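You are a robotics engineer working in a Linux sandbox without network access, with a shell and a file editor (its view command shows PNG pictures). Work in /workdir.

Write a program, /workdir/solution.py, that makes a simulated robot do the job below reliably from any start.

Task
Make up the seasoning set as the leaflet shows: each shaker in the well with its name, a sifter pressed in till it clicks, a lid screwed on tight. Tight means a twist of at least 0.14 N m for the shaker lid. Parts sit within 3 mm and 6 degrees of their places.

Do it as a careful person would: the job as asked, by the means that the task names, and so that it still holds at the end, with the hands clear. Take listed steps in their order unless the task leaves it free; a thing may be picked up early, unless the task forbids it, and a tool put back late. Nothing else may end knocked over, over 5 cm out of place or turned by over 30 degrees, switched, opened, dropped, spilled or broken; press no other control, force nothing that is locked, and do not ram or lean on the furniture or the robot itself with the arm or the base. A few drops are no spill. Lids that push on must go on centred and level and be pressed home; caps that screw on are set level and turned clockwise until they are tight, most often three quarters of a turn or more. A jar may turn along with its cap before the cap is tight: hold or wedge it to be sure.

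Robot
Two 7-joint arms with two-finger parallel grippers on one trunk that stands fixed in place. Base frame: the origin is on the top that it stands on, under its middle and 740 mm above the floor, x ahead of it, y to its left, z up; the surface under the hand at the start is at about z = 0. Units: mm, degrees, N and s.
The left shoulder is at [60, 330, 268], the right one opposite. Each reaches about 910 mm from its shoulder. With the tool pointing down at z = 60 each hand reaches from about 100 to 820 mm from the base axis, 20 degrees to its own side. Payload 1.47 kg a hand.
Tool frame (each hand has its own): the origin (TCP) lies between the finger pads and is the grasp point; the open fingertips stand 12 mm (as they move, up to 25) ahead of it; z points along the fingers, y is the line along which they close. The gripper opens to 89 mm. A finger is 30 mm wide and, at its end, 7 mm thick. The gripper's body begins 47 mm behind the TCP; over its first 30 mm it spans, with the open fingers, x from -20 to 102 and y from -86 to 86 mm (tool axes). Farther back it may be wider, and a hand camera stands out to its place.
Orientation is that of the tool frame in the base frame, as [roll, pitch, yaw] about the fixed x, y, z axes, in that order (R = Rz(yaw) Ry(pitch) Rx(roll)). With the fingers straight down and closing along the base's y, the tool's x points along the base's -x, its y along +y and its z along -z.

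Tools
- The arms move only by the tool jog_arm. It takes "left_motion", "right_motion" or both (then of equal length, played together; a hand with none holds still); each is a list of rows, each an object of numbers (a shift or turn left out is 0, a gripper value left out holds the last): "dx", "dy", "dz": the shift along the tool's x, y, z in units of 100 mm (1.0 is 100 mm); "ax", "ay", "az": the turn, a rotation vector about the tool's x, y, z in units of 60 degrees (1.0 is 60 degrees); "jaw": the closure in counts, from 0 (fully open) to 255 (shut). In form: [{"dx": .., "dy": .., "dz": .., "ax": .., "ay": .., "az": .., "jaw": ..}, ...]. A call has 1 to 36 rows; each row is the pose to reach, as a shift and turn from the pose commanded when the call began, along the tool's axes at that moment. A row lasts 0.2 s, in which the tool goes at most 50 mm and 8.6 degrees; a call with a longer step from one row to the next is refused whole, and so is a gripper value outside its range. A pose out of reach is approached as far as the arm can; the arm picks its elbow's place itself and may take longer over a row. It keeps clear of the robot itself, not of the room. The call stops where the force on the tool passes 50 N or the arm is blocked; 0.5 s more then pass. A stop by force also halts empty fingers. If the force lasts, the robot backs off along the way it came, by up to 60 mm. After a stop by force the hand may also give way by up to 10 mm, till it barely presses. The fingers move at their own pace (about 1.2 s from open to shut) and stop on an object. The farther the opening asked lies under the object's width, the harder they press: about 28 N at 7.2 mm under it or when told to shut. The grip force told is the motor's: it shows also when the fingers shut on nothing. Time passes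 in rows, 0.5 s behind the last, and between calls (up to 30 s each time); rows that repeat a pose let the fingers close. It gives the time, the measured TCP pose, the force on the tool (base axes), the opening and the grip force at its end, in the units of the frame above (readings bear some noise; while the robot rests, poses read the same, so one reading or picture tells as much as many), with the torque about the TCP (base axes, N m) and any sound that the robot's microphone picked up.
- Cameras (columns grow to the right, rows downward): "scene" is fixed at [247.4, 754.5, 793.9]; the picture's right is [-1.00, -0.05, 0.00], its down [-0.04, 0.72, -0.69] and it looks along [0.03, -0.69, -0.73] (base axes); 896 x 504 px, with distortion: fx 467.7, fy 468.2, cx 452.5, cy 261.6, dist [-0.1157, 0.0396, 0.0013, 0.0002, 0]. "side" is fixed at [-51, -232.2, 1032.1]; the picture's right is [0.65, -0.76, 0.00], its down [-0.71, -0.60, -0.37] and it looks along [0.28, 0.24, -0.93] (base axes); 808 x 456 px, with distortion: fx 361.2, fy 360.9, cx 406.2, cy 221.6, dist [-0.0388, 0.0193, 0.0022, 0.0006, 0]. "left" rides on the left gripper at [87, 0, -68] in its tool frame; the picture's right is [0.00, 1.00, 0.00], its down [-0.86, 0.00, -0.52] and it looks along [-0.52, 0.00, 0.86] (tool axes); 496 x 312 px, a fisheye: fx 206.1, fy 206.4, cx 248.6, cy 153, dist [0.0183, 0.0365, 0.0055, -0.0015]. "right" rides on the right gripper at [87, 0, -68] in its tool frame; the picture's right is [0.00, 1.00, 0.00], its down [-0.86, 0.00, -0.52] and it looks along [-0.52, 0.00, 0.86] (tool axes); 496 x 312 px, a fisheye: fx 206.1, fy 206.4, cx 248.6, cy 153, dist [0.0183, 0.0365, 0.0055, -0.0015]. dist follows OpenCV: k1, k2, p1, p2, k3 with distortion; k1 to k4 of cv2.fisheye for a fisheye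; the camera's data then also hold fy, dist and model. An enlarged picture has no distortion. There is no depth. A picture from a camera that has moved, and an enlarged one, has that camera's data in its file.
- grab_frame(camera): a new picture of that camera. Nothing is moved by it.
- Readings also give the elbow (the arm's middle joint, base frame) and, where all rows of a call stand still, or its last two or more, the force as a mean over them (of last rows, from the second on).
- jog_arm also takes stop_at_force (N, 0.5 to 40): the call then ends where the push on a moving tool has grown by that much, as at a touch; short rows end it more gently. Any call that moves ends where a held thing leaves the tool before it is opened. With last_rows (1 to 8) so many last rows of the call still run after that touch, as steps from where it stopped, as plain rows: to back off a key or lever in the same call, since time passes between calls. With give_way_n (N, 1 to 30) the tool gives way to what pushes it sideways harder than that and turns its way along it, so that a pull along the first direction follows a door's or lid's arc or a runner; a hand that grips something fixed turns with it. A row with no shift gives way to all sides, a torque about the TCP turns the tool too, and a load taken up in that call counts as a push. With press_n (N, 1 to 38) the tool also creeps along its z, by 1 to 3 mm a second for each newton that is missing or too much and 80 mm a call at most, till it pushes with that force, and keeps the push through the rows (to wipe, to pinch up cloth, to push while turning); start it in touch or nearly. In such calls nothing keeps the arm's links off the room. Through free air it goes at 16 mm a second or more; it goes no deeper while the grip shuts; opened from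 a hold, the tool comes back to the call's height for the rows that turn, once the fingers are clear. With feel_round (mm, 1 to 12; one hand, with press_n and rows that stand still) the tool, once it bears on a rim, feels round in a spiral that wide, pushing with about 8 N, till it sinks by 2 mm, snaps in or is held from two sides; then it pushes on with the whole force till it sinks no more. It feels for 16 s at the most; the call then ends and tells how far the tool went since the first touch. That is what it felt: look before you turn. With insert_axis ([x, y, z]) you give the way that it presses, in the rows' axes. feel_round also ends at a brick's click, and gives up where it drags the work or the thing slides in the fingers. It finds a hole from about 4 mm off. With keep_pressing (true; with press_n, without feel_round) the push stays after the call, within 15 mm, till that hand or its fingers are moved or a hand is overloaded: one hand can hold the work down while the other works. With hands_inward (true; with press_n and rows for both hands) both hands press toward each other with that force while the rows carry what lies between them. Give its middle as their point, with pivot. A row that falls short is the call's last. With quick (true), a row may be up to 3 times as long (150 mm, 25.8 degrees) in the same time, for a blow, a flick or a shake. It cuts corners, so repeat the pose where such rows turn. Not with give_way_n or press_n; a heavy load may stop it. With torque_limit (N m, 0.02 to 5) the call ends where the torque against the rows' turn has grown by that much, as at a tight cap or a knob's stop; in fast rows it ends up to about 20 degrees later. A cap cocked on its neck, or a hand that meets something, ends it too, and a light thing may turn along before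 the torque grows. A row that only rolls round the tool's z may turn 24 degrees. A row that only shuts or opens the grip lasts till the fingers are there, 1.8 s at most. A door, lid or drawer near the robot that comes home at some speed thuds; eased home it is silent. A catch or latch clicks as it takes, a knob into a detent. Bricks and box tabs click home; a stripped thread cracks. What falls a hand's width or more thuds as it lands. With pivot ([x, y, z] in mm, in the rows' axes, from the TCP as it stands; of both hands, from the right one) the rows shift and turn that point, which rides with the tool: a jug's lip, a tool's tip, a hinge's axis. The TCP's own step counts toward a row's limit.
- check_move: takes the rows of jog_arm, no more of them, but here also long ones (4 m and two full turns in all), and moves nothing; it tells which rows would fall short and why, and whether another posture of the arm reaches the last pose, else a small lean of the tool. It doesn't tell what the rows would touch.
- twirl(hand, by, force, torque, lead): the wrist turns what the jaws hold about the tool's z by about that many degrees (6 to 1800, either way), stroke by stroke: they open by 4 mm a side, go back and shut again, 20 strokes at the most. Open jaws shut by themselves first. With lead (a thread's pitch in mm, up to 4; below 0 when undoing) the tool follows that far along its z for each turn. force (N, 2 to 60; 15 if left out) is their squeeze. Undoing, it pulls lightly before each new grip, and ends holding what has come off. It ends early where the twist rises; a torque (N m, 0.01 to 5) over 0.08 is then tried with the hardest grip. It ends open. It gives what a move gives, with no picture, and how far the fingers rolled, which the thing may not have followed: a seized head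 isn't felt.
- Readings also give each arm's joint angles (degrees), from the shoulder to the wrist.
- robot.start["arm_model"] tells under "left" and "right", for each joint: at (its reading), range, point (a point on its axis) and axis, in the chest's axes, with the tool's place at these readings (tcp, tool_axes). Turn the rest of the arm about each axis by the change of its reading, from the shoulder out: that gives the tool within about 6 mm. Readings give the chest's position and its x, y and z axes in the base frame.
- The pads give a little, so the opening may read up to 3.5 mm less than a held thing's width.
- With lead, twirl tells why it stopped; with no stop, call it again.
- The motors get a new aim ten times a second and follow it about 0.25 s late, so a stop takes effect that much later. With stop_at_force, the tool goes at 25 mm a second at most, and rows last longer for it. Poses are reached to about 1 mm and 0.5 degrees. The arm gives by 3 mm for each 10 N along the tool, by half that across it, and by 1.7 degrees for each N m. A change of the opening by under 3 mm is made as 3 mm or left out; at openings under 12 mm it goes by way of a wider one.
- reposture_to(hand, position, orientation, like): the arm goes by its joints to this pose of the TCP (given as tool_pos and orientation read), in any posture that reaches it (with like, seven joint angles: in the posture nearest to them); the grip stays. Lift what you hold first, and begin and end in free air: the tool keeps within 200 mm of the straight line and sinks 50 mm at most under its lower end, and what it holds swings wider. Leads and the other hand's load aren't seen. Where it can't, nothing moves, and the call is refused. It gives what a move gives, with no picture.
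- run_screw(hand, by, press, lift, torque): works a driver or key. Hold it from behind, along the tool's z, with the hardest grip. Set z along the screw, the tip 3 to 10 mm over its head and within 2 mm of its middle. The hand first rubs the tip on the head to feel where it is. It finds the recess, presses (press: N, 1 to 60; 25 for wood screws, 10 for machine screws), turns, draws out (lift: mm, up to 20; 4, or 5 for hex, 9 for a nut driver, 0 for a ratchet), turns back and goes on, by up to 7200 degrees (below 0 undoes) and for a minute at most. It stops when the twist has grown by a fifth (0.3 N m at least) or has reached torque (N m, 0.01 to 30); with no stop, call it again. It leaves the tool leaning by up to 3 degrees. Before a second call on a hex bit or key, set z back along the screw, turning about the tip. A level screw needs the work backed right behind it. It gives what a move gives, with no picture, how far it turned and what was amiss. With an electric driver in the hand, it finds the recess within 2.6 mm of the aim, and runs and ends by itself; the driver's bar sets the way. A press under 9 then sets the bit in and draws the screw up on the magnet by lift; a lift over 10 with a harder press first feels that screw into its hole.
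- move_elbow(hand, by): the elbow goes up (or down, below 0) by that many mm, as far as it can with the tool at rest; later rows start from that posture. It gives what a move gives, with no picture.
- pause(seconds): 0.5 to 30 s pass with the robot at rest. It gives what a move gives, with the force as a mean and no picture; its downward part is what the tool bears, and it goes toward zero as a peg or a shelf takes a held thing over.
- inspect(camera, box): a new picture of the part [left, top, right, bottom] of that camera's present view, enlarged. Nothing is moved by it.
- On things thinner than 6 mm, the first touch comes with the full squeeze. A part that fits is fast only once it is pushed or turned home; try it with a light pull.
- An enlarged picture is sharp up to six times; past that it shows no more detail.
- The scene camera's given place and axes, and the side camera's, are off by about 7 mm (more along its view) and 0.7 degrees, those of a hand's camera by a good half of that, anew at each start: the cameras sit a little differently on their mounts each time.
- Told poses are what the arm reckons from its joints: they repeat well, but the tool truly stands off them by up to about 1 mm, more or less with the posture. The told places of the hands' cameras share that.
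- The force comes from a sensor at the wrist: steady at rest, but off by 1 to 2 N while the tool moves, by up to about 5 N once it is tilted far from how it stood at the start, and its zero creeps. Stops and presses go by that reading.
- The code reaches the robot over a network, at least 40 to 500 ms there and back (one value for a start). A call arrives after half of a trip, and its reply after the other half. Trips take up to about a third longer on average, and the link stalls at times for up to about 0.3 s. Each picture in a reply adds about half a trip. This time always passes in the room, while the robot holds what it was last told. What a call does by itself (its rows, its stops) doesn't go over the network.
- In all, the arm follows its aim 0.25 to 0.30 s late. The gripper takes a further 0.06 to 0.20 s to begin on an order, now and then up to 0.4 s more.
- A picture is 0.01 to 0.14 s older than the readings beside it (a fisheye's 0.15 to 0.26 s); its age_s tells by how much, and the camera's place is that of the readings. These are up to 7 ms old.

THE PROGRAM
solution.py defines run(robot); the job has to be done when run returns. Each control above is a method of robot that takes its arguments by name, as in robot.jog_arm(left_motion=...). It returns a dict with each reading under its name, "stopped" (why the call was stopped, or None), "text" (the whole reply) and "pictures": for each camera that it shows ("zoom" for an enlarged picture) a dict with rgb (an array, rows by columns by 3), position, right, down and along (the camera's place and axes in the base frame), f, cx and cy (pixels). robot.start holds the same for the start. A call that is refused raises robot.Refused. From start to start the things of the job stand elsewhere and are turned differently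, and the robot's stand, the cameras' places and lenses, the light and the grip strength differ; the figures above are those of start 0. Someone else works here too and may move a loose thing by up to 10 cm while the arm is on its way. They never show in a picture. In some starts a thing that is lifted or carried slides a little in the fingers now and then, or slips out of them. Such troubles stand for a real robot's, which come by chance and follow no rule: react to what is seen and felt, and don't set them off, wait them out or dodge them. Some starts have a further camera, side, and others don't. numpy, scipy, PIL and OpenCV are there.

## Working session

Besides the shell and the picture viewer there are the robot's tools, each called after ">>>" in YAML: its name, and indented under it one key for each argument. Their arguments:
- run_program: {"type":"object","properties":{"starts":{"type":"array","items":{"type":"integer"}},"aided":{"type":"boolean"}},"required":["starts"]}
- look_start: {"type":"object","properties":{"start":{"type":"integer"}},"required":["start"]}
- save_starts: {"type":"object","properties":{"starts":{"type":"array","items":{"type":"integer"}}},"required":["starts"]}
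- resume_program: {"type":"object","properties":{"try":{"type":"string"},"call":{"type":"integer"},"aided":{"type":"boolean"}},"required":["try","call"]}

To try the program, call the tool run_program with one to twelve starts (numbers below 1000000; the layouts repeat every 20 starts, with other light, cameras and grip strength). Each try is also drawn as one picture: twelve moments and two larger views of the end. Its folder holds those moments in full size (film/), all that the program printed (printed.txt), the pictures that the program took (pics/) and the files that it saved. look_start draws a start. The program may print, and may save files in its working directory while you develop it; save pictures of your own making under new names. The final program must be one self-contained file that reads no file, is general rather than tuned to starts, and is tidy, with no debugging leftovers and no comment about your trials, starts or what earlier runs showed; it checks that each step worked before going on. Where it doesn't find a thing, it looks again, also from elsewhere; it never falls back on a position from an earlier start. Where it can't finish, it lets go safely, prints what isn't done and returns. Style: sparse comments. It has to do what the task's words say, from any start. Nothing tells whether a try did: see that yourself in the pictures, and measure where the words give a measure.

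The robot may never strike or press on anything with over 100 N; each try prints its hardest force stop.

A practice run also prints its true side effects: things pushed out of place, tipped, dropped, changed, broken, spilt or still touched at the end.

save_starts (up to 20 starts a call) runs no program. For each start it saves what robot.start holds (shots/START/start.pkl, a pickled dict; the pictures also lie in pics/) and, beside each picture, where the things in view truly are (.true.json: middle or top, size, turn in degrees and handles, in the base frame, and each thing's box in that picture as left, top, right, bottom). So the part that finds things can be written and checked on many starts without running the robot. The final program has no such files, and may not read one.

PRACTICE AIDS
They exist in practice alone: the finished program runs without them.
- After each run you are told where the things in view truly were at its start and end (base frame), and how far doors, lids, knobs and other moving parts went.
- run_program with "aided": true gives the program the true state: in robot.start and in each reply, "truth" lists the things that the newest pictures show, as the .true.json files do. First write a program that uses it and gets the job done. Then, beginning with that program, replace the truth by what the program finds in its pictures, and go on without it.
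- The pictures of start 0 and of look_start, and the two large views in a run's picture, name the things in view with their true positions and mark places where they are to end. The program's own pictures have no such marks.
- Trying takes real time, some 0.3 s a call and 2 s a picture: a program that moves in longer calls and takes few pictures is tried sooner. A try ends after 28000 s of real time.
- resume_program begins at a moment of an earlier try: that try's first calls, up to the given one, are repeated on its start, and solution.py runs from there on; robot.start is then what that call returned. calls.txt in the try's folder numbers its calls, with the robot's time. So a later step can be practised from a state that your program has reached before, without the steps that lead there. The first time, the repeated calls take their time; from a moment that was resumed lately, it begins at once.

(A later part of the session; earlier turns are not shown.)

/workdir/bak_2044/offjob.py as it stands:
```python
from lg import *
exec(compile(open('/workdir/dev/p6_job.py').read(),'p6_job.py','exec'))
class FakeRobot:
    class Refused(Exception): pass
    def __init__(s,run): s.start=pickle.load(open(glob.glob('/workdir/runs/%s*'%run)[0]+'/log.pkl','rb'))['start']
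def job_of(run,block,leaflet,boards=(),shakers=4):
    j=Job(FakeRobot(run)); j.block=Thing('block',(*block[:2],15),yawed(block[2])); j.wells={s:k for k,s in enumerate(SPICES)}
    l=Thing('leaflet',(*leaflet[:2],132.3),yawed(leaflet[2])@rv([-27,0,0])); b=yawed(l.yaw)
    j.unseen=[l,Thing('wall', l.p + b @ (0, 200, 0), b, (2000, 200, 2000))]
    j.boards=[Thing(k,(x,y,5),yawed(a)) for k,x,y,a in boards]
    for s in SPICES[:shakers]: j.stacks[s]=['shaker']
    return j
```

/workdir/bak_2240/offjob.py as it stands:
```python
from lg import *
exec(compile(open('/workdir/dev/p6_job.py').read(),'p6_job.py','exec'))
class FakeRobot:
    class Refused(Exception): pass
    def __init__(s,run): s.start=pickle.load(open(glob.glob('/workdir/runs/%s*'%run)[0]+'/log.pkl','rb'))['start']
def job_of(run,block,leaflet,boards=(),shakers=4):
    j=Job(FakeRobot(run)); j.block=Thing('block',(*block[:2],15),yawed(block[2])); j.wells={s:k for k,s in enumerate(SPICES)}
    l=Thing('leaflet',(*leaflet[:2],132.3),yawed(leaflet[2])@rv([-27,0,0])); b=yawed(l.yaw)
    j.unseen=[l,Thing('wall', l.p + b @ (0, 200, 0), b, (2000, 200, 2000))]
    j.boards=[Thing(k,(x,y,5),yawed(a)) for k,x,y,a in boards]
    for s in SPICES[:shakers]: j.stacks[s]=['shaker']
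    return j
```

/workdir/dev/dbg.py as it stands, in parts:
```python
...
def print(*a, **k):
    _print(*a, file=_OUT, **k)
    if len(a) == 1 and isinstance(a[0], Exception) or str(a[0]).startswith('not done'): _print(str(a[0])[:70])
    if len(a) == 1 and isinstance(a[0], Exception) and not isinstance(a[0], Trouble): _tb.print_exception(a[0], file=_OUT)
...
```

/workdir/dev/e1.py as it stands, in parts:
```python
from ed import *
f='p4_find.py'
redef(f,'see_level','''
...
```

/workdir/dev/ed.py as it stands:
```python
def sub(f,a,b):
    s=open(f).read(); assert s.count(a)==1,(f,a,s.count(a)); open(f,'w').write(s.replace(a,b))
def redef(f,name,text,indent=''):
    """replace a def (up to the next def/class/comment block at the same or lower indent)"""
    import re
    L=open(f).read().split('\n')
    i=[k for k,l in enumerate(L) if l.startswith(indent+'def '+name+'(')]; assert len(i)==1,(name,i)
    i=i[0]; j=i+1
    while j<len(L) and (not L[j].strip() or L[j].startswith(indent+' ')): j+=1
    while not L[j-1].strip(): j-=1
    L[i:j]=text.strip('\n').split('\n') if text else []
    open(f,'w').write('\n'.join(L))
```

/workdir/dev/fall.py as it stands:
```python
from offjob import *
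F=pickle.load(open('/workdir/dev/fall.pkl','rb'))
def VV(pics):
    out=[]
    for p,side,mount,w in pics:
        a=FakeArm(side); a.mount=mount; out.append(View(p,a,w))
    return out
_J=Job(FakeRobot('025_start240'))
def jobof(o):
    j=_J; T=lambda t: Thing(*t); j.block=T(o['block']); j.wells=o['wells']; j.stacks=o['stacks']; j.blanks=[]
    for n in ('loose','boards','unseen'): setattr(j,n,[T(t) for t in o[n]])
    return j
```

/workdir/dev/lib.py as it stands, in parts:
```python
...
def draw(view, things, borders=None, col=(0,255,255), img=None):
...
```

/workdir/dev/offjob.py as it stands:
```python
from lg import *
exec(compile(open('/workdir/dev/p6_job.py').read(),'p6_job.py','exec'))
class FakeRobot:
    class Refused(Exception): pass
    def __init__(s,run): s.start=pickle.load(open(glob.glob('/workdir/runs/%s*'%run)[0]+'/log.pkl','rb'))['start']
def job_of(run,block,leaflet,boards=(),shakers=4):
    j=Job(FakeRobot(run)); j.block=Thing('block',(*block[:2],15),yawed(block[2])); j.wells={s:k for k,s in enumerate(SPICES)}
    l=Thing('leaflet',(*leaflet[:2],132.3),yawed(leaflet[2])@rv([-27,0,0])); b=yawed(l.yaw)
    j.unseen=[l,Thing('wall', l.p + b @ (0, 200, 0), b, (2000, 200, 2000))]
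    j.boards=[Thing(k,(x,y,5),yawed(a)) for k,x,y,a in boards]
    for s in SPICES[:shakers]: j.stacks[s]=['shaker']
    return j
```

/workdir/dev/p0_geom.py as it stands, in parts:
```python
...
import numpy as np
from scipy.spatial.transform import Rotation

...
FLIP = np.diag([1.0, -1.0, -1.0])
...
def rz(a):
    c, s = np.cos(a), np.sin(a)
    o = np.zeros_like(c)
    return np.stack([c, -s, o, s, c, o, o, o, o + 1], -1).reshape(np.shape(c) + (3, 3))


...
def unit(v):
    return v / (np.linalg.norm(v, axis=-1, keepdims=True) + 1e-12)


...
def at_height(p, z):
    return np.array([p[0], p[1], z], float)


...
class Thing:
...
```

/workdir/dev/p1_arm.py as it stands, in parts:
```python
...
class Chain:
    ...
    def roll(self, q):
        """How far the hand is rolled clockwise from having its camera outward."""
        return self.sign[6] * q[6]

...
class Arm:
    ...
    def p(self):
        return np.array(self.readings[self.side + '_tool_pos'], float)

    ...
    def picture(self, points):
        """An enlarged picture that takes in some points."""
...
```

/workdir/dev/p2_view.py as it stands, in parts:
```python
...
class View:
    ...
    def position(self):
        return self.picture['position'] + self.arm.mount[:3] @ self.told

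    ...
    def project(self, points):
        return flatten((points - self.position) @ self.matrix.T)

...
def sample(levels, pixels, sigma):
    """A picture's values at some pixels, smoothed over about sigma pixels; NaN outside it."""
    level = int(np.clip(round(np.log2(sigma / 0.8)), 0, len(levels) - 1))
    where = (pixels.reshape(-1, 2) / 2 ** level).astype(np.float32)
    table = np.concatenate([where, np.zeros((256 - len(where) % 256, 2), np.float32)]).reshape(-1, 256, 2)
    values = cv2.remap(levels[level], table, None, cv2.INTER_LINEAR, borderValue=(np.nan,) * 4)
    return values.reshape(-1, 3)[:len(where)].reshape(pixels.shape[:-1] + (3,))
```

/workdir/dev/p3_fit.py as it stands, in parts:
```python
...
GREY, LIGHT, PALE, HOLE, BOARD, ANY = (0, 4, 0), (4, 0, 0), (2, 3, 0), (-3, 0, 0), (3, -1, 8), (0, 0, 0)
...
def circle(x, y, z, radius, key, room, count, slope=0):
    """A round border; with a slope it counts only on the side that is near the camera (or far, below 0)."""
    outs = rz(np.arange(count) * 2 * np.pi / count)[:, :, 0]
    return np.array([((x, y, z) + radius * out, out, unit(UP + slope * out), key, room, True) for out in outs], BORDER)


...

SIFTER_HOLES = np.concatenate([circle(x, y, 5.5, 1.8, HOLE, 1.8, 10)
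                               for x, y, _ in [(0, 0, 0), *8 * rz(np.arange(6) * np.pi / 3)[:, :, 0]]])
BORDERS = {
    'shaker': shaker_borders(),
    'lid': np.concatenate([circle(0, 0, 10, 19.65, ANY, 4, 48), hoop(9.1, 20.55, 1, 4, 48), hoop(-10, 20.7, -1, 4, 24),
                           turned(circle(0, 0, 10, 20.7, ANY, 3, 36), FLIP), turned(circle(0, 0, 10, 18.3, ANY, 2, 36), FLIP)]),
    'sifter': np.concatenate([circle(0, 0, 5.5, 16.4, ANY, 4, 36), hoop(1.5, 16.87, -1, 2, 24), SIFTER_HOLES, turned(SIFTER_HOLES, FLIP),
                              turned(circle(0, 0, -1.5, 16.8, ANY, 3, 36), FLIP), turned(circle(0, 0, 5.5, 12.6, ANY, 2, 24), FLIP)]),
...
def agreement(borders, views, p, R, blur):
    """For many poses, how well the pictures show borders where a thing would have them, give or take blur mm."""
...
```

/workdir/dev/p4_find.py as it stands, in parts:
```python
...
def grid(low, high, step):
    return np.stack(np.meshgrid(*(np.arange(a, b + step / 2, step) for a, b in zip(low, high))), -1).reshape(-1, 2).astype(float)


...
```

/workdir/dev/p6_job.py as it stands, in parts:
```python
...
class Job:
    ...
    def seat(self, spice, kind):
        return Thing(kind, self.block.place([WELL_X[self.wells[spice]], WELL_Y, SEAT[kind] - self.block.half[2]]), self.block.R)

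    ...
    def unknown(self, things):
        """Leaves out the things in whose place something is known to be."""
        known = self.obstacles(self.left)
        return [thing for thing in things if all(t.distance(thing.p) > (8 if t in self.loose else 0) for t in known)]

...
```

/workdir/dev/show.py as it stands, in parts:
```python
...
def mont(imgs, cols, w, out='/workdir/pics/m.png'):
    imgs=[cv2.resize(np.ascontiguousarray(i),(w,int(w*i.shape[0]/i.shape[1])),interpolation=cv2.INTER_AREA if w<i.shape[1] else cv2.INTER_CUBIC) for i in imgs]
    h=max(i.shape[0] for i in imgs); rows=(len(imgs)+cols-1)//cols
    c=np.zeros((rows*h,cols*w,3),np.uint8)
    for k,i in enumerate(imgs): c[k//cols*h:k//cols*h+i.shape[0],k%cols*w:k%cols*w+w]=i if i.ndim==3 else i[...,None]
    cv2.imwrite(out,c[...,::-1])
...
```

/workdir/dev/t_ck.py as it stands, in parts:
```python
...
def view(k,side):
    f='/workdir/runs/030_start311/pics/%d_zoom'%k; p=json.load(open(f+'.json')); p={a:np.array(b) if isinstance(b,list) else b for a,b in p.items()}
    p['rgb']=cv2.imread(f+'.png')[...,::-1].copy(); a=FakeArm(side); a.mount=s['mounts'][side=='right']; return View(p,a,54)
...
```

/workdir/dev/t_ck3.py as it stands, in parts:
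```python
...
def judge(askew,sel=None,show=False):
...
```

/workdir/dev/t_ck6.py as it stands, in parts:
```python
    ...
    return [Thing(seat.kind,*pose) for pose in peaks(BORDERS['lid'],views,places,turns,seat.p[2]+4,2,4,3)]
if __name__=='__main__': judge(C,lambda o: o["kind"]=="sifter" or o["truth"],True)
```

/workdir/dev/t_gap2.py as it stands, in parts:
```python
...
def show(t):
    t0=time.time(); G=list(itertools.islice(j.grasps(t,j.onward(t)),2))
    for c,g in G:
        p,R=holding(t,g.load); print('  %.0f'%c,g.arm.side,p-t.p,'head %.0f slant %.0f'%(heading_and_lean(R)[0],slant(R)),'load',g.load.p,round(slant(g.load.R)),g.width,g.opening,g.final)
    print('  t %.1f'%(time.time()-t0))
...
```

View /workdir/pics/m.png

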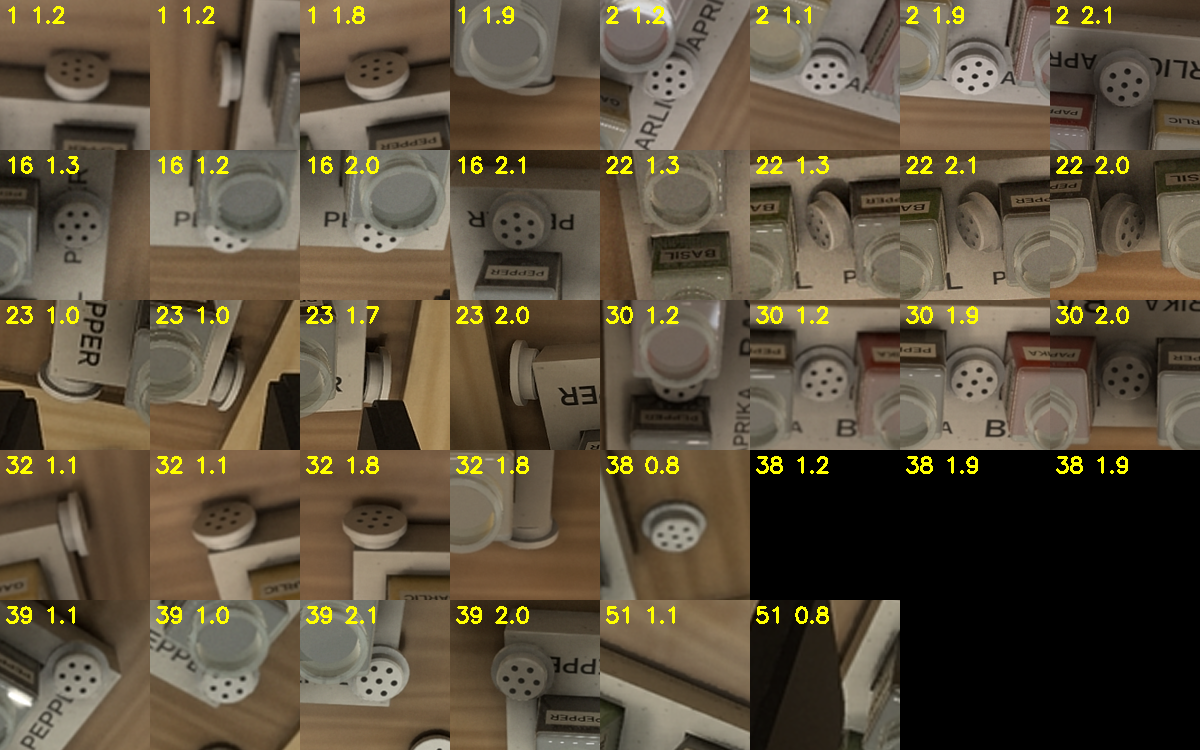

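```bash
cd /workdir/dev; cat t_ck3.py | head -30; cat t_ck6.py; cat > t_hex.py <<'P'
from fall import *
from scipy.spatial import cKDTree
def middle_holes(view, near, k=1):
    scale, light = view.scale(near), view.tinted[0][..., 0]
    dark = cv2.GaussianBlur(light, (0, 0), 2 * scale) - cv2.GaussianBlur(light, (0, 0), scale)
    spots = np.argwhere((dark == cv2.dilate(dark, np.ones((int(3 * scale) | 1,) * 2))) & (dark > 0.02))
    if len(spots) < 7: return []
    ways = spots[cKDTree(spots).query(spots, 6)[1][:, 1:]] - spots[:, None]
    a, b = (ways[:, k] for k in np.triu_indices(5, 1))
    ring = np.stack([a, b, b - a, -a, -b, a - b], 2)
    pad = np.pad(dark, 1)
    at = lambda q: pad[tuple(np.moveaxis(np.clip(np.round(q).astype(int) + 1, 0, np.subtract(pad.shape, 1)), -1, 0))]
    holes = np.sort(at(spots[:, None, None] + ring), 2)[..., k]
    between = at(spots[:, None, None] + (ring + np.roll(ring, 1, 2)) / 3).mean(2)
    size = np.linalg.norm(ring, axis=3).max(2) / scale
    area = np.abs(a[..., 0] * b[..., 1] - a[..., 1] * b[..., 0]) / scale ** 2
    clear = ((holes - np.maximum(between, 0)) * (np.abs(size - 8) < 3) * (area > 14)).max(1)
    order = np.argsort(-clear)[:12]
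    return [(clear[i], spots[i, ::-1]) for i in order]
if __name__=='__main__':
  for k in (0,1):
    T=[];N=[]
    for i,o in enumerate(F):
        j=jobof(o); c=np.array(o['truth']['centre']) if i<51 else np.array([364,33,16.]); row=[]
        known=[t.p for t in j.loose if t.kind in('sifter','other')]+[c]
        for v in VV(o['far']):
            H=middle_holes(v,at_height(o['place'],20),k); s=v.scale(c)
            tr=[h for h,u in H if np.linalg.norm(u-v.project(c))<8*s]
            fa=[h for h,u in H if np.linalg.norm(u-v.project(np.array(known)),axis=1).min()>18*s]
            row.append('%.3f/%.3f'%(max(tr,default=0),max(fa,default=0))); N+=fa[:1]
        if o['kind']=='sifter': print(i,o['truth']['tilt'],*row)
    print(k,np.percentile(N,[50,75,90,99]))
P
python3 t_hex.py
```

```text
from offjob import *
import lib
D=pickle.load(open('necks.pkl','rb'))
def views(o):
    V=[]
    for p,side,m,w in o['views']:
        a=FakeArm(side); a.mount=m; V.append(View(p,a,w))
    return V
def look(o,askew):
    V=views(o); part=Thing(o['kind'],o['seat'],o['R'],name='seat')
    if (level:=see_level(part,V[0],6)).match>0.6: c=Thing(part.kind,level.p,level.R); c.score=9
    else:
        c=find_cap(V,grid(part.p[:2]-18,part.p[:2]+18,3),[post(*part.p[:2],60,-10,part.p[2]-part.half[2])],[],part,*askew(part,V))
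        s=c.score; c=right_way_up(c,V) if c.kind=='lid' else c; c.score=s
    return fit(c,V,(2,2,2,4,4,4),(1.5,1)),V
def judge(askew,sel=None,show=False):
    good=bad=missed=0; ims=[]; t0=time.time(); neg=[];pos=[]
    for o in D:
        if sel and not sel(o): continue
        c,V=look(o,askew); t=o['truth']; ok=c.score>0.7 and c.match>=0.4
        right=t and c.kind==o['kind'] and np.linalg.norm(c.p-t['centre'])<4 and abs(c.tilt-t['tilt'])<8
        (pos if right else neg).append(round(float(c.score),2))
        if ok and right or not ok and not t: good+=1; continue
        bad+=bool(ok); missed+=not ok
        print('  ',o['run'],o['k'],o['kind'],t and (t['centre']-o['seat'],t['tilt']),'got',c.kind,c.p-o['seat'],'%.0f s%.2f m%.2f'%(c.tilt,c.score,c.match),flush=True); ims+=[draw(v,[c]) for v in V]
    print('good',good,'wrong',bad,'missed',missed,'t %.0f'%(time.time()-t0),'pos',sorted(pos)[:8],'neg',sorted(neg)[-8:])
    if show and ims: mont(ims[:30],6,210)
if __name__=='__main__': judge(askew,show=True)
from t_ck3 import *
def C(seat,views):
    if seat.kind=='sifter': return by_its_holes(views,seat.p)
    turns=turns_of((15,30),(30,20),(45,15))
    places=seat.p[:2]+grid((-15,-15),(15,15),3)
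    return [Thing(seat.kind,*pose) for pose in peaks(BORDERS['lid'],views,places,turns,seat.p[2]+4,2,4,3)]
if __name__=='__main__': judge(C,lambda o: o["kind"]=="sifter" or o["truth"],True)
0 156 0.182/0.085 0.189/0.085 0.365/0.037 0.385/0.148
1 84 0.117/0.111 0.000/0.099 0.166/0.049 0.000/0.242
2 180 0.324/0.176 0.261/0.088 0.391/0.049 0.448/0.119
3 0 0.155/0.049 0.125/0.070 0.404/0.044 0.345/0.091
8 0 0.097/0.067 0.162/0.078 0.344/0.053 0.530/0.146
9 180 0.130/0.141 0.184/0.186 0.646/0.037 0.311/0.266
10 0 0.333/0.095 0.294/0.091 0.526/0.056 0.469/0.149
11 180 0.000/0.280 0.422/0.083 0.546/0.055 0.361/0.248
16 180 0.309/0.090 0.068/0.045 0.126/0.040 0.329/0.096
17 0 0.256/0.216 0.243/0.069 0.609/0.071 0.200/0.157
22 125 0.000/0.095 0.042/0.072 0.066/0.077 0.092/0.372
23 87 0.000/0.359 0.072/0.415 0.076/0.034 0.000/0.215
24 0 0.345/0.109 0.000/0.075 0.000/0.069 0.415/0.099
29 180 0.236/0.088 0.169/0.080 0.631/0.075 0.149/0.079
30 180 0.000/0.149 0.207/0.057 0.369/0.079 0.375/0.076
31 34 0.072/0.157 0.161/0.090 0.356/0.055 0.312/0.141
32 89 0.000/0.091 0.097/0.111 0.127/0.063 0.000/0.118
36 0 0.203/0.068 0.061/0.089 0.000/0.064 0.493/0.164
37 0 0.153/0.127 0.000/0.084 0.000/0.055 0.486/0.093
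38 180 0.000/0.111 0.000/0.111 0.000/0.072 0.000/0.078
39 180 0.272/0.066 0.044/0.054 0.437/0.054 0.379/0.099
44 0 0.156/0.095 0.110/0.115 0.302/0.079 0.606/0.122
45 0 0.264/0.120 0.286/0.074 0.502/0.038 0.476/0.125
46 32 0.468/0.201 0.133/0.072 0.220/0.053 0.471/0.089
51 0 0.000/0.178 0.000/0.378
0 [0.1  0.17 0.24 0.39]
0 156 0.189/0.121 0.220/0.111 0.371/0.061 0.430/0.305
1 84 0.121/0.132 0.000/0.158 0.177/0.084 0.000/0.262
2 180 0.331/0.183 0.274/0.132 0.396/0.073 0.468/0.183
3 0 0.159/0.086 0.149/0.076 0.411/0.099 0.345/0.119
8 0 0.105/0.118 0.175/0.103 0.354/0.111 0.561/0.187
9 180 0.134/0.260 0.221/0.342 0.665/0.129 0.328/0.299
10 0 0.364/0.126 0.345/0.139 0.533/0.088 0.481/0.313
11 180 0.000/0.297 0.429/0.155 0.553/0.287 0.371/0.294
16 180 0.338/0.133 0.074/0.072 0.191/0.070 0.330/0.156
17 0 0.261/0.250 0.246/0.098 0.633/0.108 0.218/0.332
22 125 0.000/0.156 0.000/0.127 0.094/0.095 0.181/0.379
23 87 0.000/0.441 0.000/0.434 0.093/0.075 0.000/0.297
24 0 0.379/0.176 0.170/0.101 0.257/0.074 0.432/0.173
29 180 0.256/0.247 0.187/0.141 0.634/0.097 0.154/0.158
30 180 0.000/0.177 0.221/0.115 0.369/0.090 0.377/0.172
31 34 0.000/0.199 0.193/0.138 0.368/0.056 0.329/0.301
32 89 0.000/0.100 0.105/0.145 0.137/0.079 0.000/0.123
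36 0 0.209/0.118 0.080/0.097 0.064/0.079 0.505/0.385
37 0 0.200/0.156 0.079/0.184 0.000/0.071 0.491/0.168
38 180 0.000/0.124 0.000/0.143 0.000/0.077 0.000/0.205
39 180 0.280/0.086 0.062/0.099 0.462/0.063 0.390/0.203
44 0 0.173/0.136 0.113/0.134 0.315/0.164 0.638/0.149
45 0 0.283/0.232 0.301/0.104 0.508/0.072 0.480/0.154
46 32 0.538/0.218 0.144/0.161 0.229/0.064 0.473/0.140
51 0 0.000/0.202 0.000/0.381
1 [0.15 0.23 0.31 0.43]
```

```bash
cd /workdir/dev; cat > t_v.py <<'P'
from t_hex import *
ims=[];A=[]
for i,o in enumerate(F):
    if o['kind']!='sifter': continue
    j=jobof(o); c=np.array(o['truth']['centre']) if i<51 else np.array([364,33,16.])
    known=[t.p for t in j.loose if t.kind in('sifter','other')]+[c]
    for v in VV(o['far']):
        s=v.scale(c); im=draw(v,[])
        for h,u in middle_holes(v,at_height(o['place'],20),0)[:3]:
            if np.linalg.norm(u-v.project(np.array(known)),axis=1).min()>18*s:
                r=int(25*s); M=np.array([[50/r,0,50-u[0]*50/r],[0,50/r,50-u[1]*50/r]]); A.append((h,cv2.warpAffine(im,M,(100,100),flags=cv2.INTER_CUBIC)))
A.sort(key=lambda a:-a[0])
ims=[cv2.putText(im,'%.2f'%h,(2,12),0,0.45,(255,255,0),1) for h,im in A[:72]]
mont(ims,12,100)
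P
python3 t_v.py
```

```text
(no output)
```

View /workdir/pics/m.png

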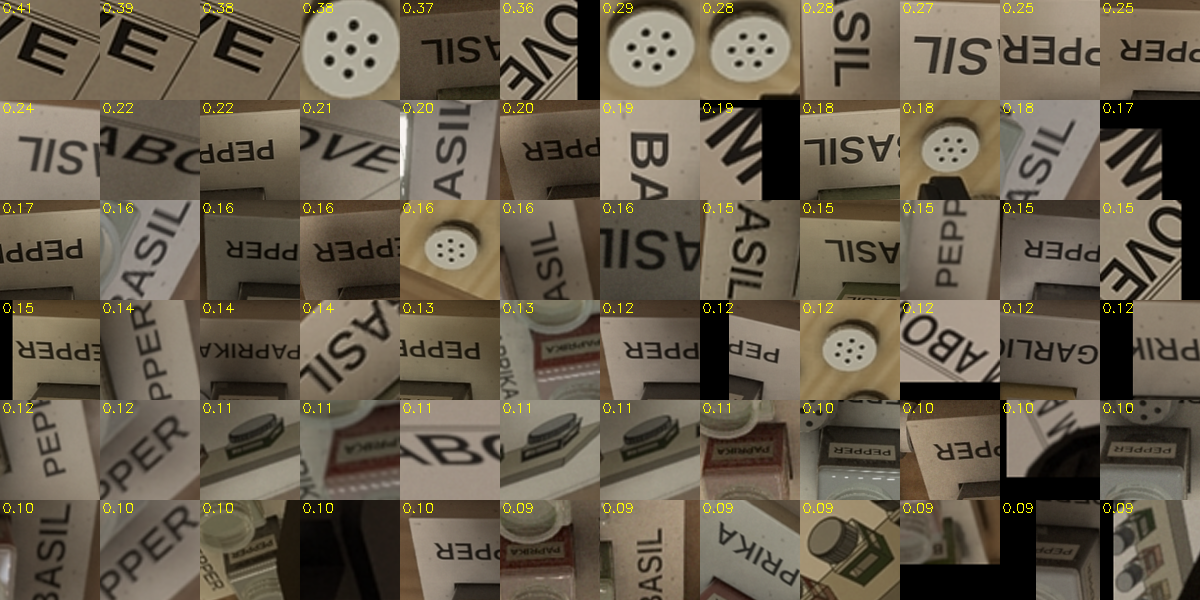

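```bash
cd /workdir/dev; cat > t_hex.py <<'P'
from fall import *
from scipy.spatial import cKDTree
HOLES = 8 * np.vstack([np.zeros(2), rz(np.arange(6) * np.pi / 3)[:, :2, 0]])
PLATE = np.array([p for p in grid((-12, -12), (12, 12), 1.5) if np.hypot(*p) < 12])
PERFORATION = np.exp(-(np.linalg.norm(PLATE[:, None] - HOLES, axis=2).min(1) / 2.2) ** 2)
def middle_holes(view, near):
    scale, light = view.scale(near), view.tinted[0][..., 0]
    dark = cv2.GaussianBlur(light, (0, 0), 2 * scale) - cv2.GaussianBlur(light, (0, 0), scale)
    spots = np.argwhere((dark == cv2.dilate(dark, np.ones((int(3 * scale) | 1,) * 2))) & (dark > 0.025))[:, ::-1]
    if len(spots) < 7: return []
    around = spots[cKDTree(spots).query(spots, 7)[1][:, 1:]]
    pairs = np.stack([around[:, k] for k in np.triu_indices(6, 1)], 2) - spots[:, None, None]
    warps = np.linalg.inv(HOLES[1:3]) @ pairs
    long, short = np.moveaxis(np.linalg.svd(warps, compute_uv=False), 2, 0) / scale
    k, m = np.nonzero((np.abs(long - 1) < 0.45) & (short > 0.25))
    patch = -sample([dark[..., None].repeat(3, 2)] if DOG else view.tinted, spots[k, None] + PLATE @ warps[k, m], 0.7)[..., 0] * (-1 if DOG else 1)
    like = np.nan_to_num(unit(patch - patch.mean(1, keepdims=True)) @ unit(PERFORATION - PERFORATION.mean()))
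    return [(like[i], spots[k[i]]) for i in np.argsort(-like)[:40]]
DOG=0
if __name__=='__main__':
  for DOG in (0,1):
    T=[];N=[]; t0=time.time()
    for i,o in enumerate(F):
        j=jobof(o); c=np.array(o['truth']['centre']) if i<51 else np.array([364,33,16.]); row=[]
        known=[t.p for t in j.loose if t.kind in('sifter','other')]+[c]
        for v in VV(o['far']+o['near']):
            H=middle_holes(v,at_height(o['place'],20)); s=v.scale(c)
            tr=[h for h,u in H if np.linalg.norm(u-v.project(c))<8*s]
            fa=[h for h,u in H if np.linalg.norm(u-v.project(np.array(known)),axis=1).min()>18*s]
            row.append('%.2f/%.2f'%(max(tr,default=0),max(fa,default=0))); N+=fa[:1]
        if o['kind']=='sifter': print(i,o['truth']['tilt'],*row)
    print(DOG,np.percentile(N,[50,75,90,95]),time.time()-t0)
P
python3 t_hex.py
```

```text
0 156 0.86/0.48 0.86/0.56 0.90/0.51 0.88/0.50 0.89/0.25 0.89/0.30
1 84 0.79/0.55 0.00/0.48 0.90/0.43 0.00/0.62 0.89/0.24 0.80/0.39
2 180 0.87/0.60 0.91/0.54 0.88/0.54 0.88/0.58 0.88/0.45 0.88/0.52
3 0 0.93/0.52 0.80/0.49 0.89/0.50 0.90/0.59 0.89/0.40 0.79/0.50
8 0 0.83/0.53 0.85/0.55 0.87/0.55 0.90/0.59 0.87/0.32 0.89/0.00
9 180 0.78/0.53 0.77/0.51 0.89/0.43 0.88/0.60 0.87/0.00 0.89/0.28
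10 0 0.88/0.50 0.89/0.56 0.90/0.42 0.88/0.57 0.86/0.48 0.90/0.48
11 180 0.58/0.56 0.88/0.54 0.90/0.55 0.89/0.60 0.88/0.25 0.88/0.29
16 180 0.80/0.44 0.00/0.53 0.62/0.52 0.87/0.54 0.88/0.37 0.86/0.46
17 0 0.81/0.87 0.91/0.45 0.86/0.41 0.91/0.51 0.86/0.23 0.88/0.39
22 125 0.00/0.55 0.49/0.52 0.00/0.51 0.00/0.58 0.47/0.41 0.48/0.39
23 87 0.00/0.55 0.00/0.52 0.36/0.47 0.00/0.58 0.00/0.53 0.00/0.52
24 0 0.81/0.57 0.75/0.56 0.80/0.54 0.91/0.53 0.88/0.48 0.86/0.45
29 180 0.90/0.49 0.83/0.45 0.87/0.49 0.89/0.50 0.90/0.00 0.88/0.30
30 180 0.00/0.51 0.88/0.55 0.88/0.46 0.85/0.50 0.84/0.45 0.87/0.40
31 34 0.84/0.58 0.91/0.45 0.92/0.44 0.84/0.52 0.90/0.48 0.90/0.00
32 89 0.00/0.45 0.62/0.52 0.86/0.46 0.00/0.49 0.19/0.32 0.83/0.52
36 0 0.89/0.51 0.79/0.50 0.00/0.47 0.90/0.59 0.90/0.26 0.87/0.33
37 0 0.82/0.44 0.50/0.52 0.42/0.35 0.89/0.49 0.81/0.44 0.84/0.46
38 180 0.00/0.47 0.00/0.48 0.00/0.46 0.00/0.47 0.48/0.29 0.87/0.37
39 180 0.85/0.43 0.53/0.49 0.87/0.51 0.92/0.55 0.88/0.54 0.87/0.42
44 0 0.92/0.47 0.84/0.55 0.88/0.48 0.87/0.54 0.87/0.37 0.88/0.31
45 0 0.88/0.50 0.89/0.50 0.88/0.51 0.89/0.56 0.88/0.46 0.89/0.47
46 32 0.87/0.56 0.91/0.54 0.87/0.49 0.90/0.50 0.81/0.42 0.88/0.52
51 0 0.00/0.88 0.00/0.91
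0 [0.5  0.55 0.59 0.86] 15.41272234916687
0 156 0.90/0.54 0.91/0.00 0.97/0.62 0.91/0.60 0.87/0.00 0.88/0.40
1 84 0.80/0.57 0.00/0.51 0.87/0.54 0.00/0.64 0.93/0.44 0.41/0.45
2 180 0.94/0.62 0.96/0.56 0.95/0.51 0.92/0.58 0.96/0.52 0.95/0.58
3 0 0.94/0.53 0.91/0.52 0.94/0.57 0.93/0.58 0.95/0.49 0.94/0.52
8 0 0.81/0.58 0.87/0.56 0.95/0.53 0.90/0.60 0.98/0.43 0.96/0.00
9 180 0.84/0.55 0.82/0.56 0.94/0.53 0.94/0.64 0.97/0.00 0.97/0.40
10 0 0.88/0.55 0.90/0.56 0.92/0.51 0.90/0.61 0.90/0.55 0.91/0.52
11 180 0.72/0.57 0.95/0.56 0.97/0.63 0.96/0.61 0.98/0.40 0.97/0.47
16 180 0.93/0.54 0.67/0.56 0.83/0.53 0.90/0.61 0.94/0.49 0.93/0.52
17 0 0.87/0.93 0.94/0.60 0.86/0.52 0.96/0.59 0.93/0.33 0.97/0.42
22 125 0.00/0.56 0.66/0.57 0.69/0.62 0.80/0.59 0.76/0.54 0.63/0.47
23 87 0.00/0.58 0.00/0.57 0.00/0.53 0.00/0.63 0.44/0.53 0.46/0.57
24 0 0.87/0.62 0.81/0.59 0.85/0.55 0.95/0.53 0.94/0.59 0.94/0.57
29 180 0.94/0.57 0.88/0.56 0.87/0.51 0.88/0.60 0.98/0.00 0.94/0.45
30 180 0.00/0.55 0.94/0.56 0.96/0.51 0.95/0.59 0.96/0.50 0.94/0.49
31 34 0.76/0.60 0.90/0.00 0.92/0.51 0.91/0.00 0.92/0.54 0.95/0.00
32 89 0.00/0.56 0.63/0.00 0.78/0.53 0.00/0.52 0.38/0.43 0.88/0.53
36 0 0.89/0.57 0.78/0.56 0.46/0.56 0.89/0.60 0.95/0.33 0.99/0.45
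37 0 0.88/0.50 0.74/0.55 0.57/0.48 0.91/0.52 0.96/0.52 0.90/0.51
38 180 0.00/0.54 0.00/0.60 0.00/0.50 0.00/0.52 0.45/0.38 0.90/0.48
39 180 0.93/0.00 0.76/0.57 0.94/0.62 0.96/0.59 0.94/0.51 0.94/0.52
44 0 0.92/0.58 0.83/0.62 0.94/0.58 0.89/0.61 0.98/0.45 0.96/0.50
45 0 0.89/0.54 0.94/0.56 0.94/0.54 0.93/0.62 0.94/0.54 0.95/0.58
46 32 0.87/0.57 0.89/0.55 0.92/0.55 0.88/0.55 0.84/0.58 0.93/0.55
51 0 0.00/0.90 0.00/0.91
1 [0.55 0.58 0.62 0.89] 13.644256353378296
```

```bash
cd /workdir/dev; mkdir -p ../bak_0945 && cp p[0-9]_*.py ../bak_0945/ && python3 - <<'P'
from ed import *
sub('p0_geom.py',"from scipy.spatial.transform import Rotation","from scipy.spatial import cKDTree\nfrom scipy.spatial.transform import Rotation")
sub('p3_fit.py',"""SIFTER_HOLES = np.concatenate([circle(x, y, 5.5, 1.8, HOLE, 1.8, 10)
                               for x, y, _ in [(0, 0, 0), *8 * rz(np.arange(6) * np.pi / 3)[:, :, 0]]])
""","""HOLES_AT = np.vstack([(0, 0), 8 * rz(np.arange(6) * np.pi / 3)[:, :2, 0]])
SIFTER_HOLES = np.concatenate([circle(x, y, 5.5, 1.8, HOLE, 1.8, 10) for x, y in HOLES_AT])
""")
f='p4_find.py'
redef(f,'middle_hole','''
PLATE = np.array([point for point in grid((-12, -12), (12, 12), 1.5) if np.hypot(*point) < 12])
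PERFORATION = np.exp(-(cKDTree(HOLES_AT).query(PLATE)[0] / 2.2) ** 2)


def perforations(view, height):
    """The sifters' faces in a picture: the pixels of each one's middle hole and of a mm along each of its axes."""
    scale = view.picture['f'] * view.told[2, 2] / (height - view.position[2])
    dark = cv2.GaussianBlur(view.tinted[0], (0, 0), 2 * scale) - cv2.GaussianBlur(view.tinted[0], (0, 0), scale)
    spots = np.argwhere(dark[..., 0] >= np.maximum(cv2.dilate(dark[..., 0], np.ones((int(3 * scale) | 1,) * 2)), 0.025))[:, ::-1]
    if len(spots) < len(HOLES_AT):
        return []
    ways = spots[cKDTree(spots).query(spots, len(HOLES_AT))[1][:, 1:]] - spots[:, None]
    warps = np.linalg.inv(HOLES_AT[1:3]) @ ways[:, list(itertools.combinations(range(6), 2))]
    stretch = np.linalg.svd(warps, compute_uv=False) / scale
    apt = (np.abs(stretch[..., 0] - 1) < 0.45) & (stretch[..., 1] > 0.25)
    patches = sample([dark], spots[np.nonzero(apt)[0], None] + PLATE @ warps[apt], 0.7)[..., 0]
    likeness = np.zeros(apt.shape)
    likeness[apt] = np.nan_to_num(unit(patches - patches.mean(1, keepdims=True)) @ unit(PERFORATION - PERFORATION.mean()))
    return [spots[k] + np.vstack([(0, 0), warps[k, likeness[k].argmax()]]) for k in np.flatnonzero(likeness.max(1) > 0.68)]
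''')
redef(f,'by_its_holes','''
def by_its_holes(views, height):
    """Poses, one for each way up, of the sifters whose holes show."""
    found = []
    for view, pixels in [(view, pixels) for view in views for pixels in perforations(view, height)]:
        ray, *beside = unit(np.c_[pixels, np.ones(3)] @ np.linalg.inv(view.matrix).T)
        spin, (long, short), ways = np.linalg.svd(beside - ray, full_matrices=False)
        slope = np.arccos(short / long) + np.radians([[-8], [0], [8]])
        turns = []
        for angle in np.r_[slope, -slope]:
            x, y = spin @ [ways[0], np.cos(angle) * ways[1] + np.sin(angle) * ray]
            z = np.cross(x, y) * -np.sign(np.cross(x, y) @ ray)
            turns.append(np.c_[x, np.cross(z, x), z])
        turns = np.repeat(turns, 61, 0)
        places = view.position + np.tile(np.linspace(0.85, 1.15, 61), 6)[:, None] * ray / long - 5.5 * turns[:, :, 2]
        for way in (np.eye(3), FLIP):
            best = agreement(BORDERS['sifter'], views, places, turns @ way, 1.8).argmax()
            found.append(Thing('sifter', places[best], turns[best] @ way))
    return found
''')
P
cat > t_ck7.py <<'P'
from t_ck3 import *
def C(seat,views):
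    return [t for t in by_its_holes(views,seat.p[2]) if np.linalg.norm(t.p-seat.p)<32]
if __name__=='__main__': judge(C,lambda o: o["kind"]=="sifter",True)
P
cat > t_hex2.py <<'P'
from fall import *
for i,o in enumerate(F):
    if o['kind']!='sifter': continue
    j=jobof(o); c=np.array(o['truth']['centre']) if i<51 else np.array([364,33,16.]); t0=time.time(); row=[]
    for pics,h in ((o['far'],20),(o['near'],c[2]),(o.get('sweep',[]),20)):
        if not pics: continue
        G=by_its_holes(VV(pics),h); T=[t for t in G if np.linalg.norm(t.p-c)<40]
        row.append(' '.join('%.0f/%.0f'%(np.linalg.norm(t.p-c),t.tilt) for t in T)+' (+%d)'%(len(j.unknown([t for t in G if t not in T]))))
    print(i,o['truth']['tilt'],' | '.join(row),'%.1fs'%(time.time()-t0))
P
(python3 t_ck7.py > a.txt 2>&1 & python3 t_hex2.py > b.txt 2>&1; wait); cat a.txt b.txt
```

```text
   034_start403 426 sifter (array([ 3. , -0.4,  9.5]), 111) got sifter [4.08 2.3  4.59] 112 s0.68 m0.73
   034_start403 517 sifter (array([ 3. , -0.4,  9.5]), 111) got sifter [ 1.82  1.72 13.36] 69 s0.80 m0.65
good 57 wrong 1 missed 1 t 175 pos [0.98, 1.04, 1.07, 1.07, 1.13, 1.13, 1.15, 1.16] neg [0.48, 0.49, 0.51, 0.56, 0.58, 0.68, 0.8]
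0 156 3/27 3/161 1/21 1/159 8/18 8/160 2/22 2/158 9/23 9/157 7/19 6/159 8/26 8/154 5/26 5/154 7/26 7/154 3/27 3/153 (+0) | 1/23 1/157 7/19 6/155 1/25 1/155 (+0) 3.1s
1 84 1/81 2/99 3/82 6/98 (+0) | 2/84 1/104 8/84 8/160 (+0) 2.2s
2 180 3/5 3/175 11/5 11/175 5/6 5/174 8/5 8/175 3/6 4/174 8/7 9/173 10/8 9/173 6/6 6/173 12/7 12/173 3/1 3/179 8/6 8/180 5/8 5/174 6/7 6/171 3/19 4/166 6/8 6/172 3/0 3/180 10/2 10/178 11/3 11/177 (+0) | 10/7 9/175 6/8 7/178 10/3 10/177 3/2 3/178 17/3 17/177 8/0 8/180 5/7 5/173 7/8 7/176 8/2 8/178 2/3 2/177 9/3 17/174 13/4 11/177 (+0) 1.9s
3 0 2/0 2/180 2/4 2/176 2/4 2/174 8/3 8/177 2/6 3/170 8/15 8/165 (+0) | 2/3 2/177 6/3 6/170 7/7 8/178 2/3 2/173 (+0) 2.7s
8 0 2/3 2/169 2/3 2/177 2/3 2/172 2/4 1/168 (+1) | 2/3 2/170 2/3 3/172 (+0) 0.8s
9 180 1/0 1/180 7/6 1/130 2/0 2/180 8/8 7/177 8/9 7/175 1/5 1/175 9/7 9/168 8/6 8/174 8/6 8/174 2/7 2/177 8/7 7/175 (+2) | 8/8 4/122 10/9 10/171 2/4 1/176 10/2 10/172 9/0 9/180 8/3 1/125 12/1 12/179 1/3 1/177 9/4 9/172 11/2 11/178 9/8 9/180 (+0) 1.7s
10 0 1/5 2/174 9/9 9/171 2/4 2/176 8/3 8/177 1/3 1/170 1/3 1/173 (+0) | 7/3 9/172 9/6 8/174 7/7 7/170 1/2 2/171 19/6 9/174 7/7 7/173 8/6 9/171 8/10 10/173 8/8 9/170 9/6 9/174 1/4 2/174 18/7 18/173 8/0 7/175 7/3 15/177 (+0) 2.1s
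11 180 1/3 1/177 8/6 7/176 1/4 1/176 8/4 8/176 9/5 9/168 8/2 8/169 7/4 7/170 8/9 7/175 2/5 2/175 7/3 8/173 9/3 9/177 8/3 9/174 1/6 1/174 8/7 9/175 (+0) | 2/10 1/172 28/10 8/170 9/5 8/174 4/48 4/132 2/9 1/178 8/6 8/174 8/7 7/180 (+0) 2.2s
16 180 11/9 11/171 10/6 10/174 3/3 3/177 9/6 9/174 6/5 6/175 2/8 2/175 9/6 8/176 9/11 9/176 4/7 4/175 (+0) | 10/4 11/172 10/4 11/173 8/3 8/177 2/4 2/176 9/3 9/177 6/0 6/180 9/7 9/173 11/3 10/173 3/10 3/177 (+0) 1.2s
17 0 2/13 2/167 2/6 2/174 2/10 2/170 2/6 2/174 (+7) | 2/10 3/168 3/2 2/175 (+0) 2.4s
22 125 1/53 1/127 1/53 1/127 (+1) | 2/54 1/126 (+0) 1.4s
23 87  (+0) |  (+0) 0.7s
24 0 2/4 2/176 2/7 2/170 1/8 1/167 9/1 9/179 9/9 7/172 1/3 1/170 (+0) | 14/5 14/176 1/3 0/171 9/8 9/172 14/6 14/174 1/1 1/170 (+0) 1.7s
29 180 7/1 7/179 2/2 2/178 9/17 9/163 8/15 6/153 1/13 1/167 1/9 1/171 1/7 1/177 (+0) | 7/3 7/172 9/9 8/172 7/7 7/173 1/3 1/177 9/7 9/173 7/6 7/174 8/8 9/173 10/8 8/171 8/3 8/177 1/3 1/177 (+0) 1.3s
30 180 1/5 2/175 9/5 9/175 17/6 10/174 7/4 7/176 7/1 7/173 2/7 2/173 9/2 9/178 8/8 17/172 17/8 17/172 10/8 10/172 9/6 9/174 2/5 2/175 8/2 7/171 7/8 7/172 (+0) | 7/7 7/178 1/7 1/177 8/3 8/177 7/1 6/168 6/8 6/167 1/5 2/176 8/6 12/174 (+0) 1.9s
31 34 1/35 1/153 1/36 1/144 1/33 1/147 8/36 8/147 2/33 2/147 (+0) | 2/32 2/148 2/33 2/147 (+1) 4.9s
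32 89 2/88 2/92 (+0) | 2/87 4/93 24/20 7/160 (+0) 1.7s
36 0 1/5 2/167 2/2 2/172 2/5 2/176 (+0) | 2/3 2/170 2/2 1/172 (+0) 0.8s
37 0 1/1 1/179 8/0 9/180 1/5 1/175 1/4 1/175 (+0) | 8/9 7/177 1/3 1/172 14/6 14/174 7/7 7/173 11/5 11/180 1/6 1/174 (+0) 3.1s
38 180  (+0) | 11/3 2/132 13/3 12/177 2/3 2/177 11/3 11/177 10/2 10/170 11/4 3/128 13/4 13/176 7/2 6/173 2/5 2/175 9/6 9/173 9/9 10/171 (+0) 0.9s
39 180 10/8 9/178 2/0 2/180 1/3 2/173 8/8 8/172 1/3 1/177 10/2 10/178 9/6 9/174 7/4 7/176 10/4 10/176 2/7 1/176 9/3 9/177 (+2) | 10/9 8/172 10/8 9/170 2/3 2/177 9/5 9/175 7/1 7/179 24/10 8/178 8/7 8/173 9/4 9/171 2/10 2/178 9/8 9/172 (+0) 3.3s
44 0 3/4 3/169 2/1 2/179 1/2 2/172 2/12 2/168 (+1) | 2/4 2/169 1/2 2/172 (+0) 2.6s
45 0 1/3 1/172 1/3 2/169 1/3 1/173 1/4 2/172 8/11 8/169 8/11 8/169 (+0) | 10/9 9/172 1/4 1/171 8/10 8/170 16/6 15/177 1/3 0/174 8/7 8/173 (+0) 4.6s
46 32 7/47 7/138 1/32 1/148 1/29 1/151 8/34 8/146 1/31 1/149 9/20 9/160 1/22 0/153 (+0) | 8/30 8/150 6/31 6/149 19/29 18/151 1/30 1/150 7/28 6/145 7/30 7/150 18/26 17/154 1/31 1/149 9/25 8/150 8/33 8/152 9/37 10/149 9/32 9/148 (+0) 1.3s
51 0  (+16) | 8/79 8/101 (+0) 7.4s
```

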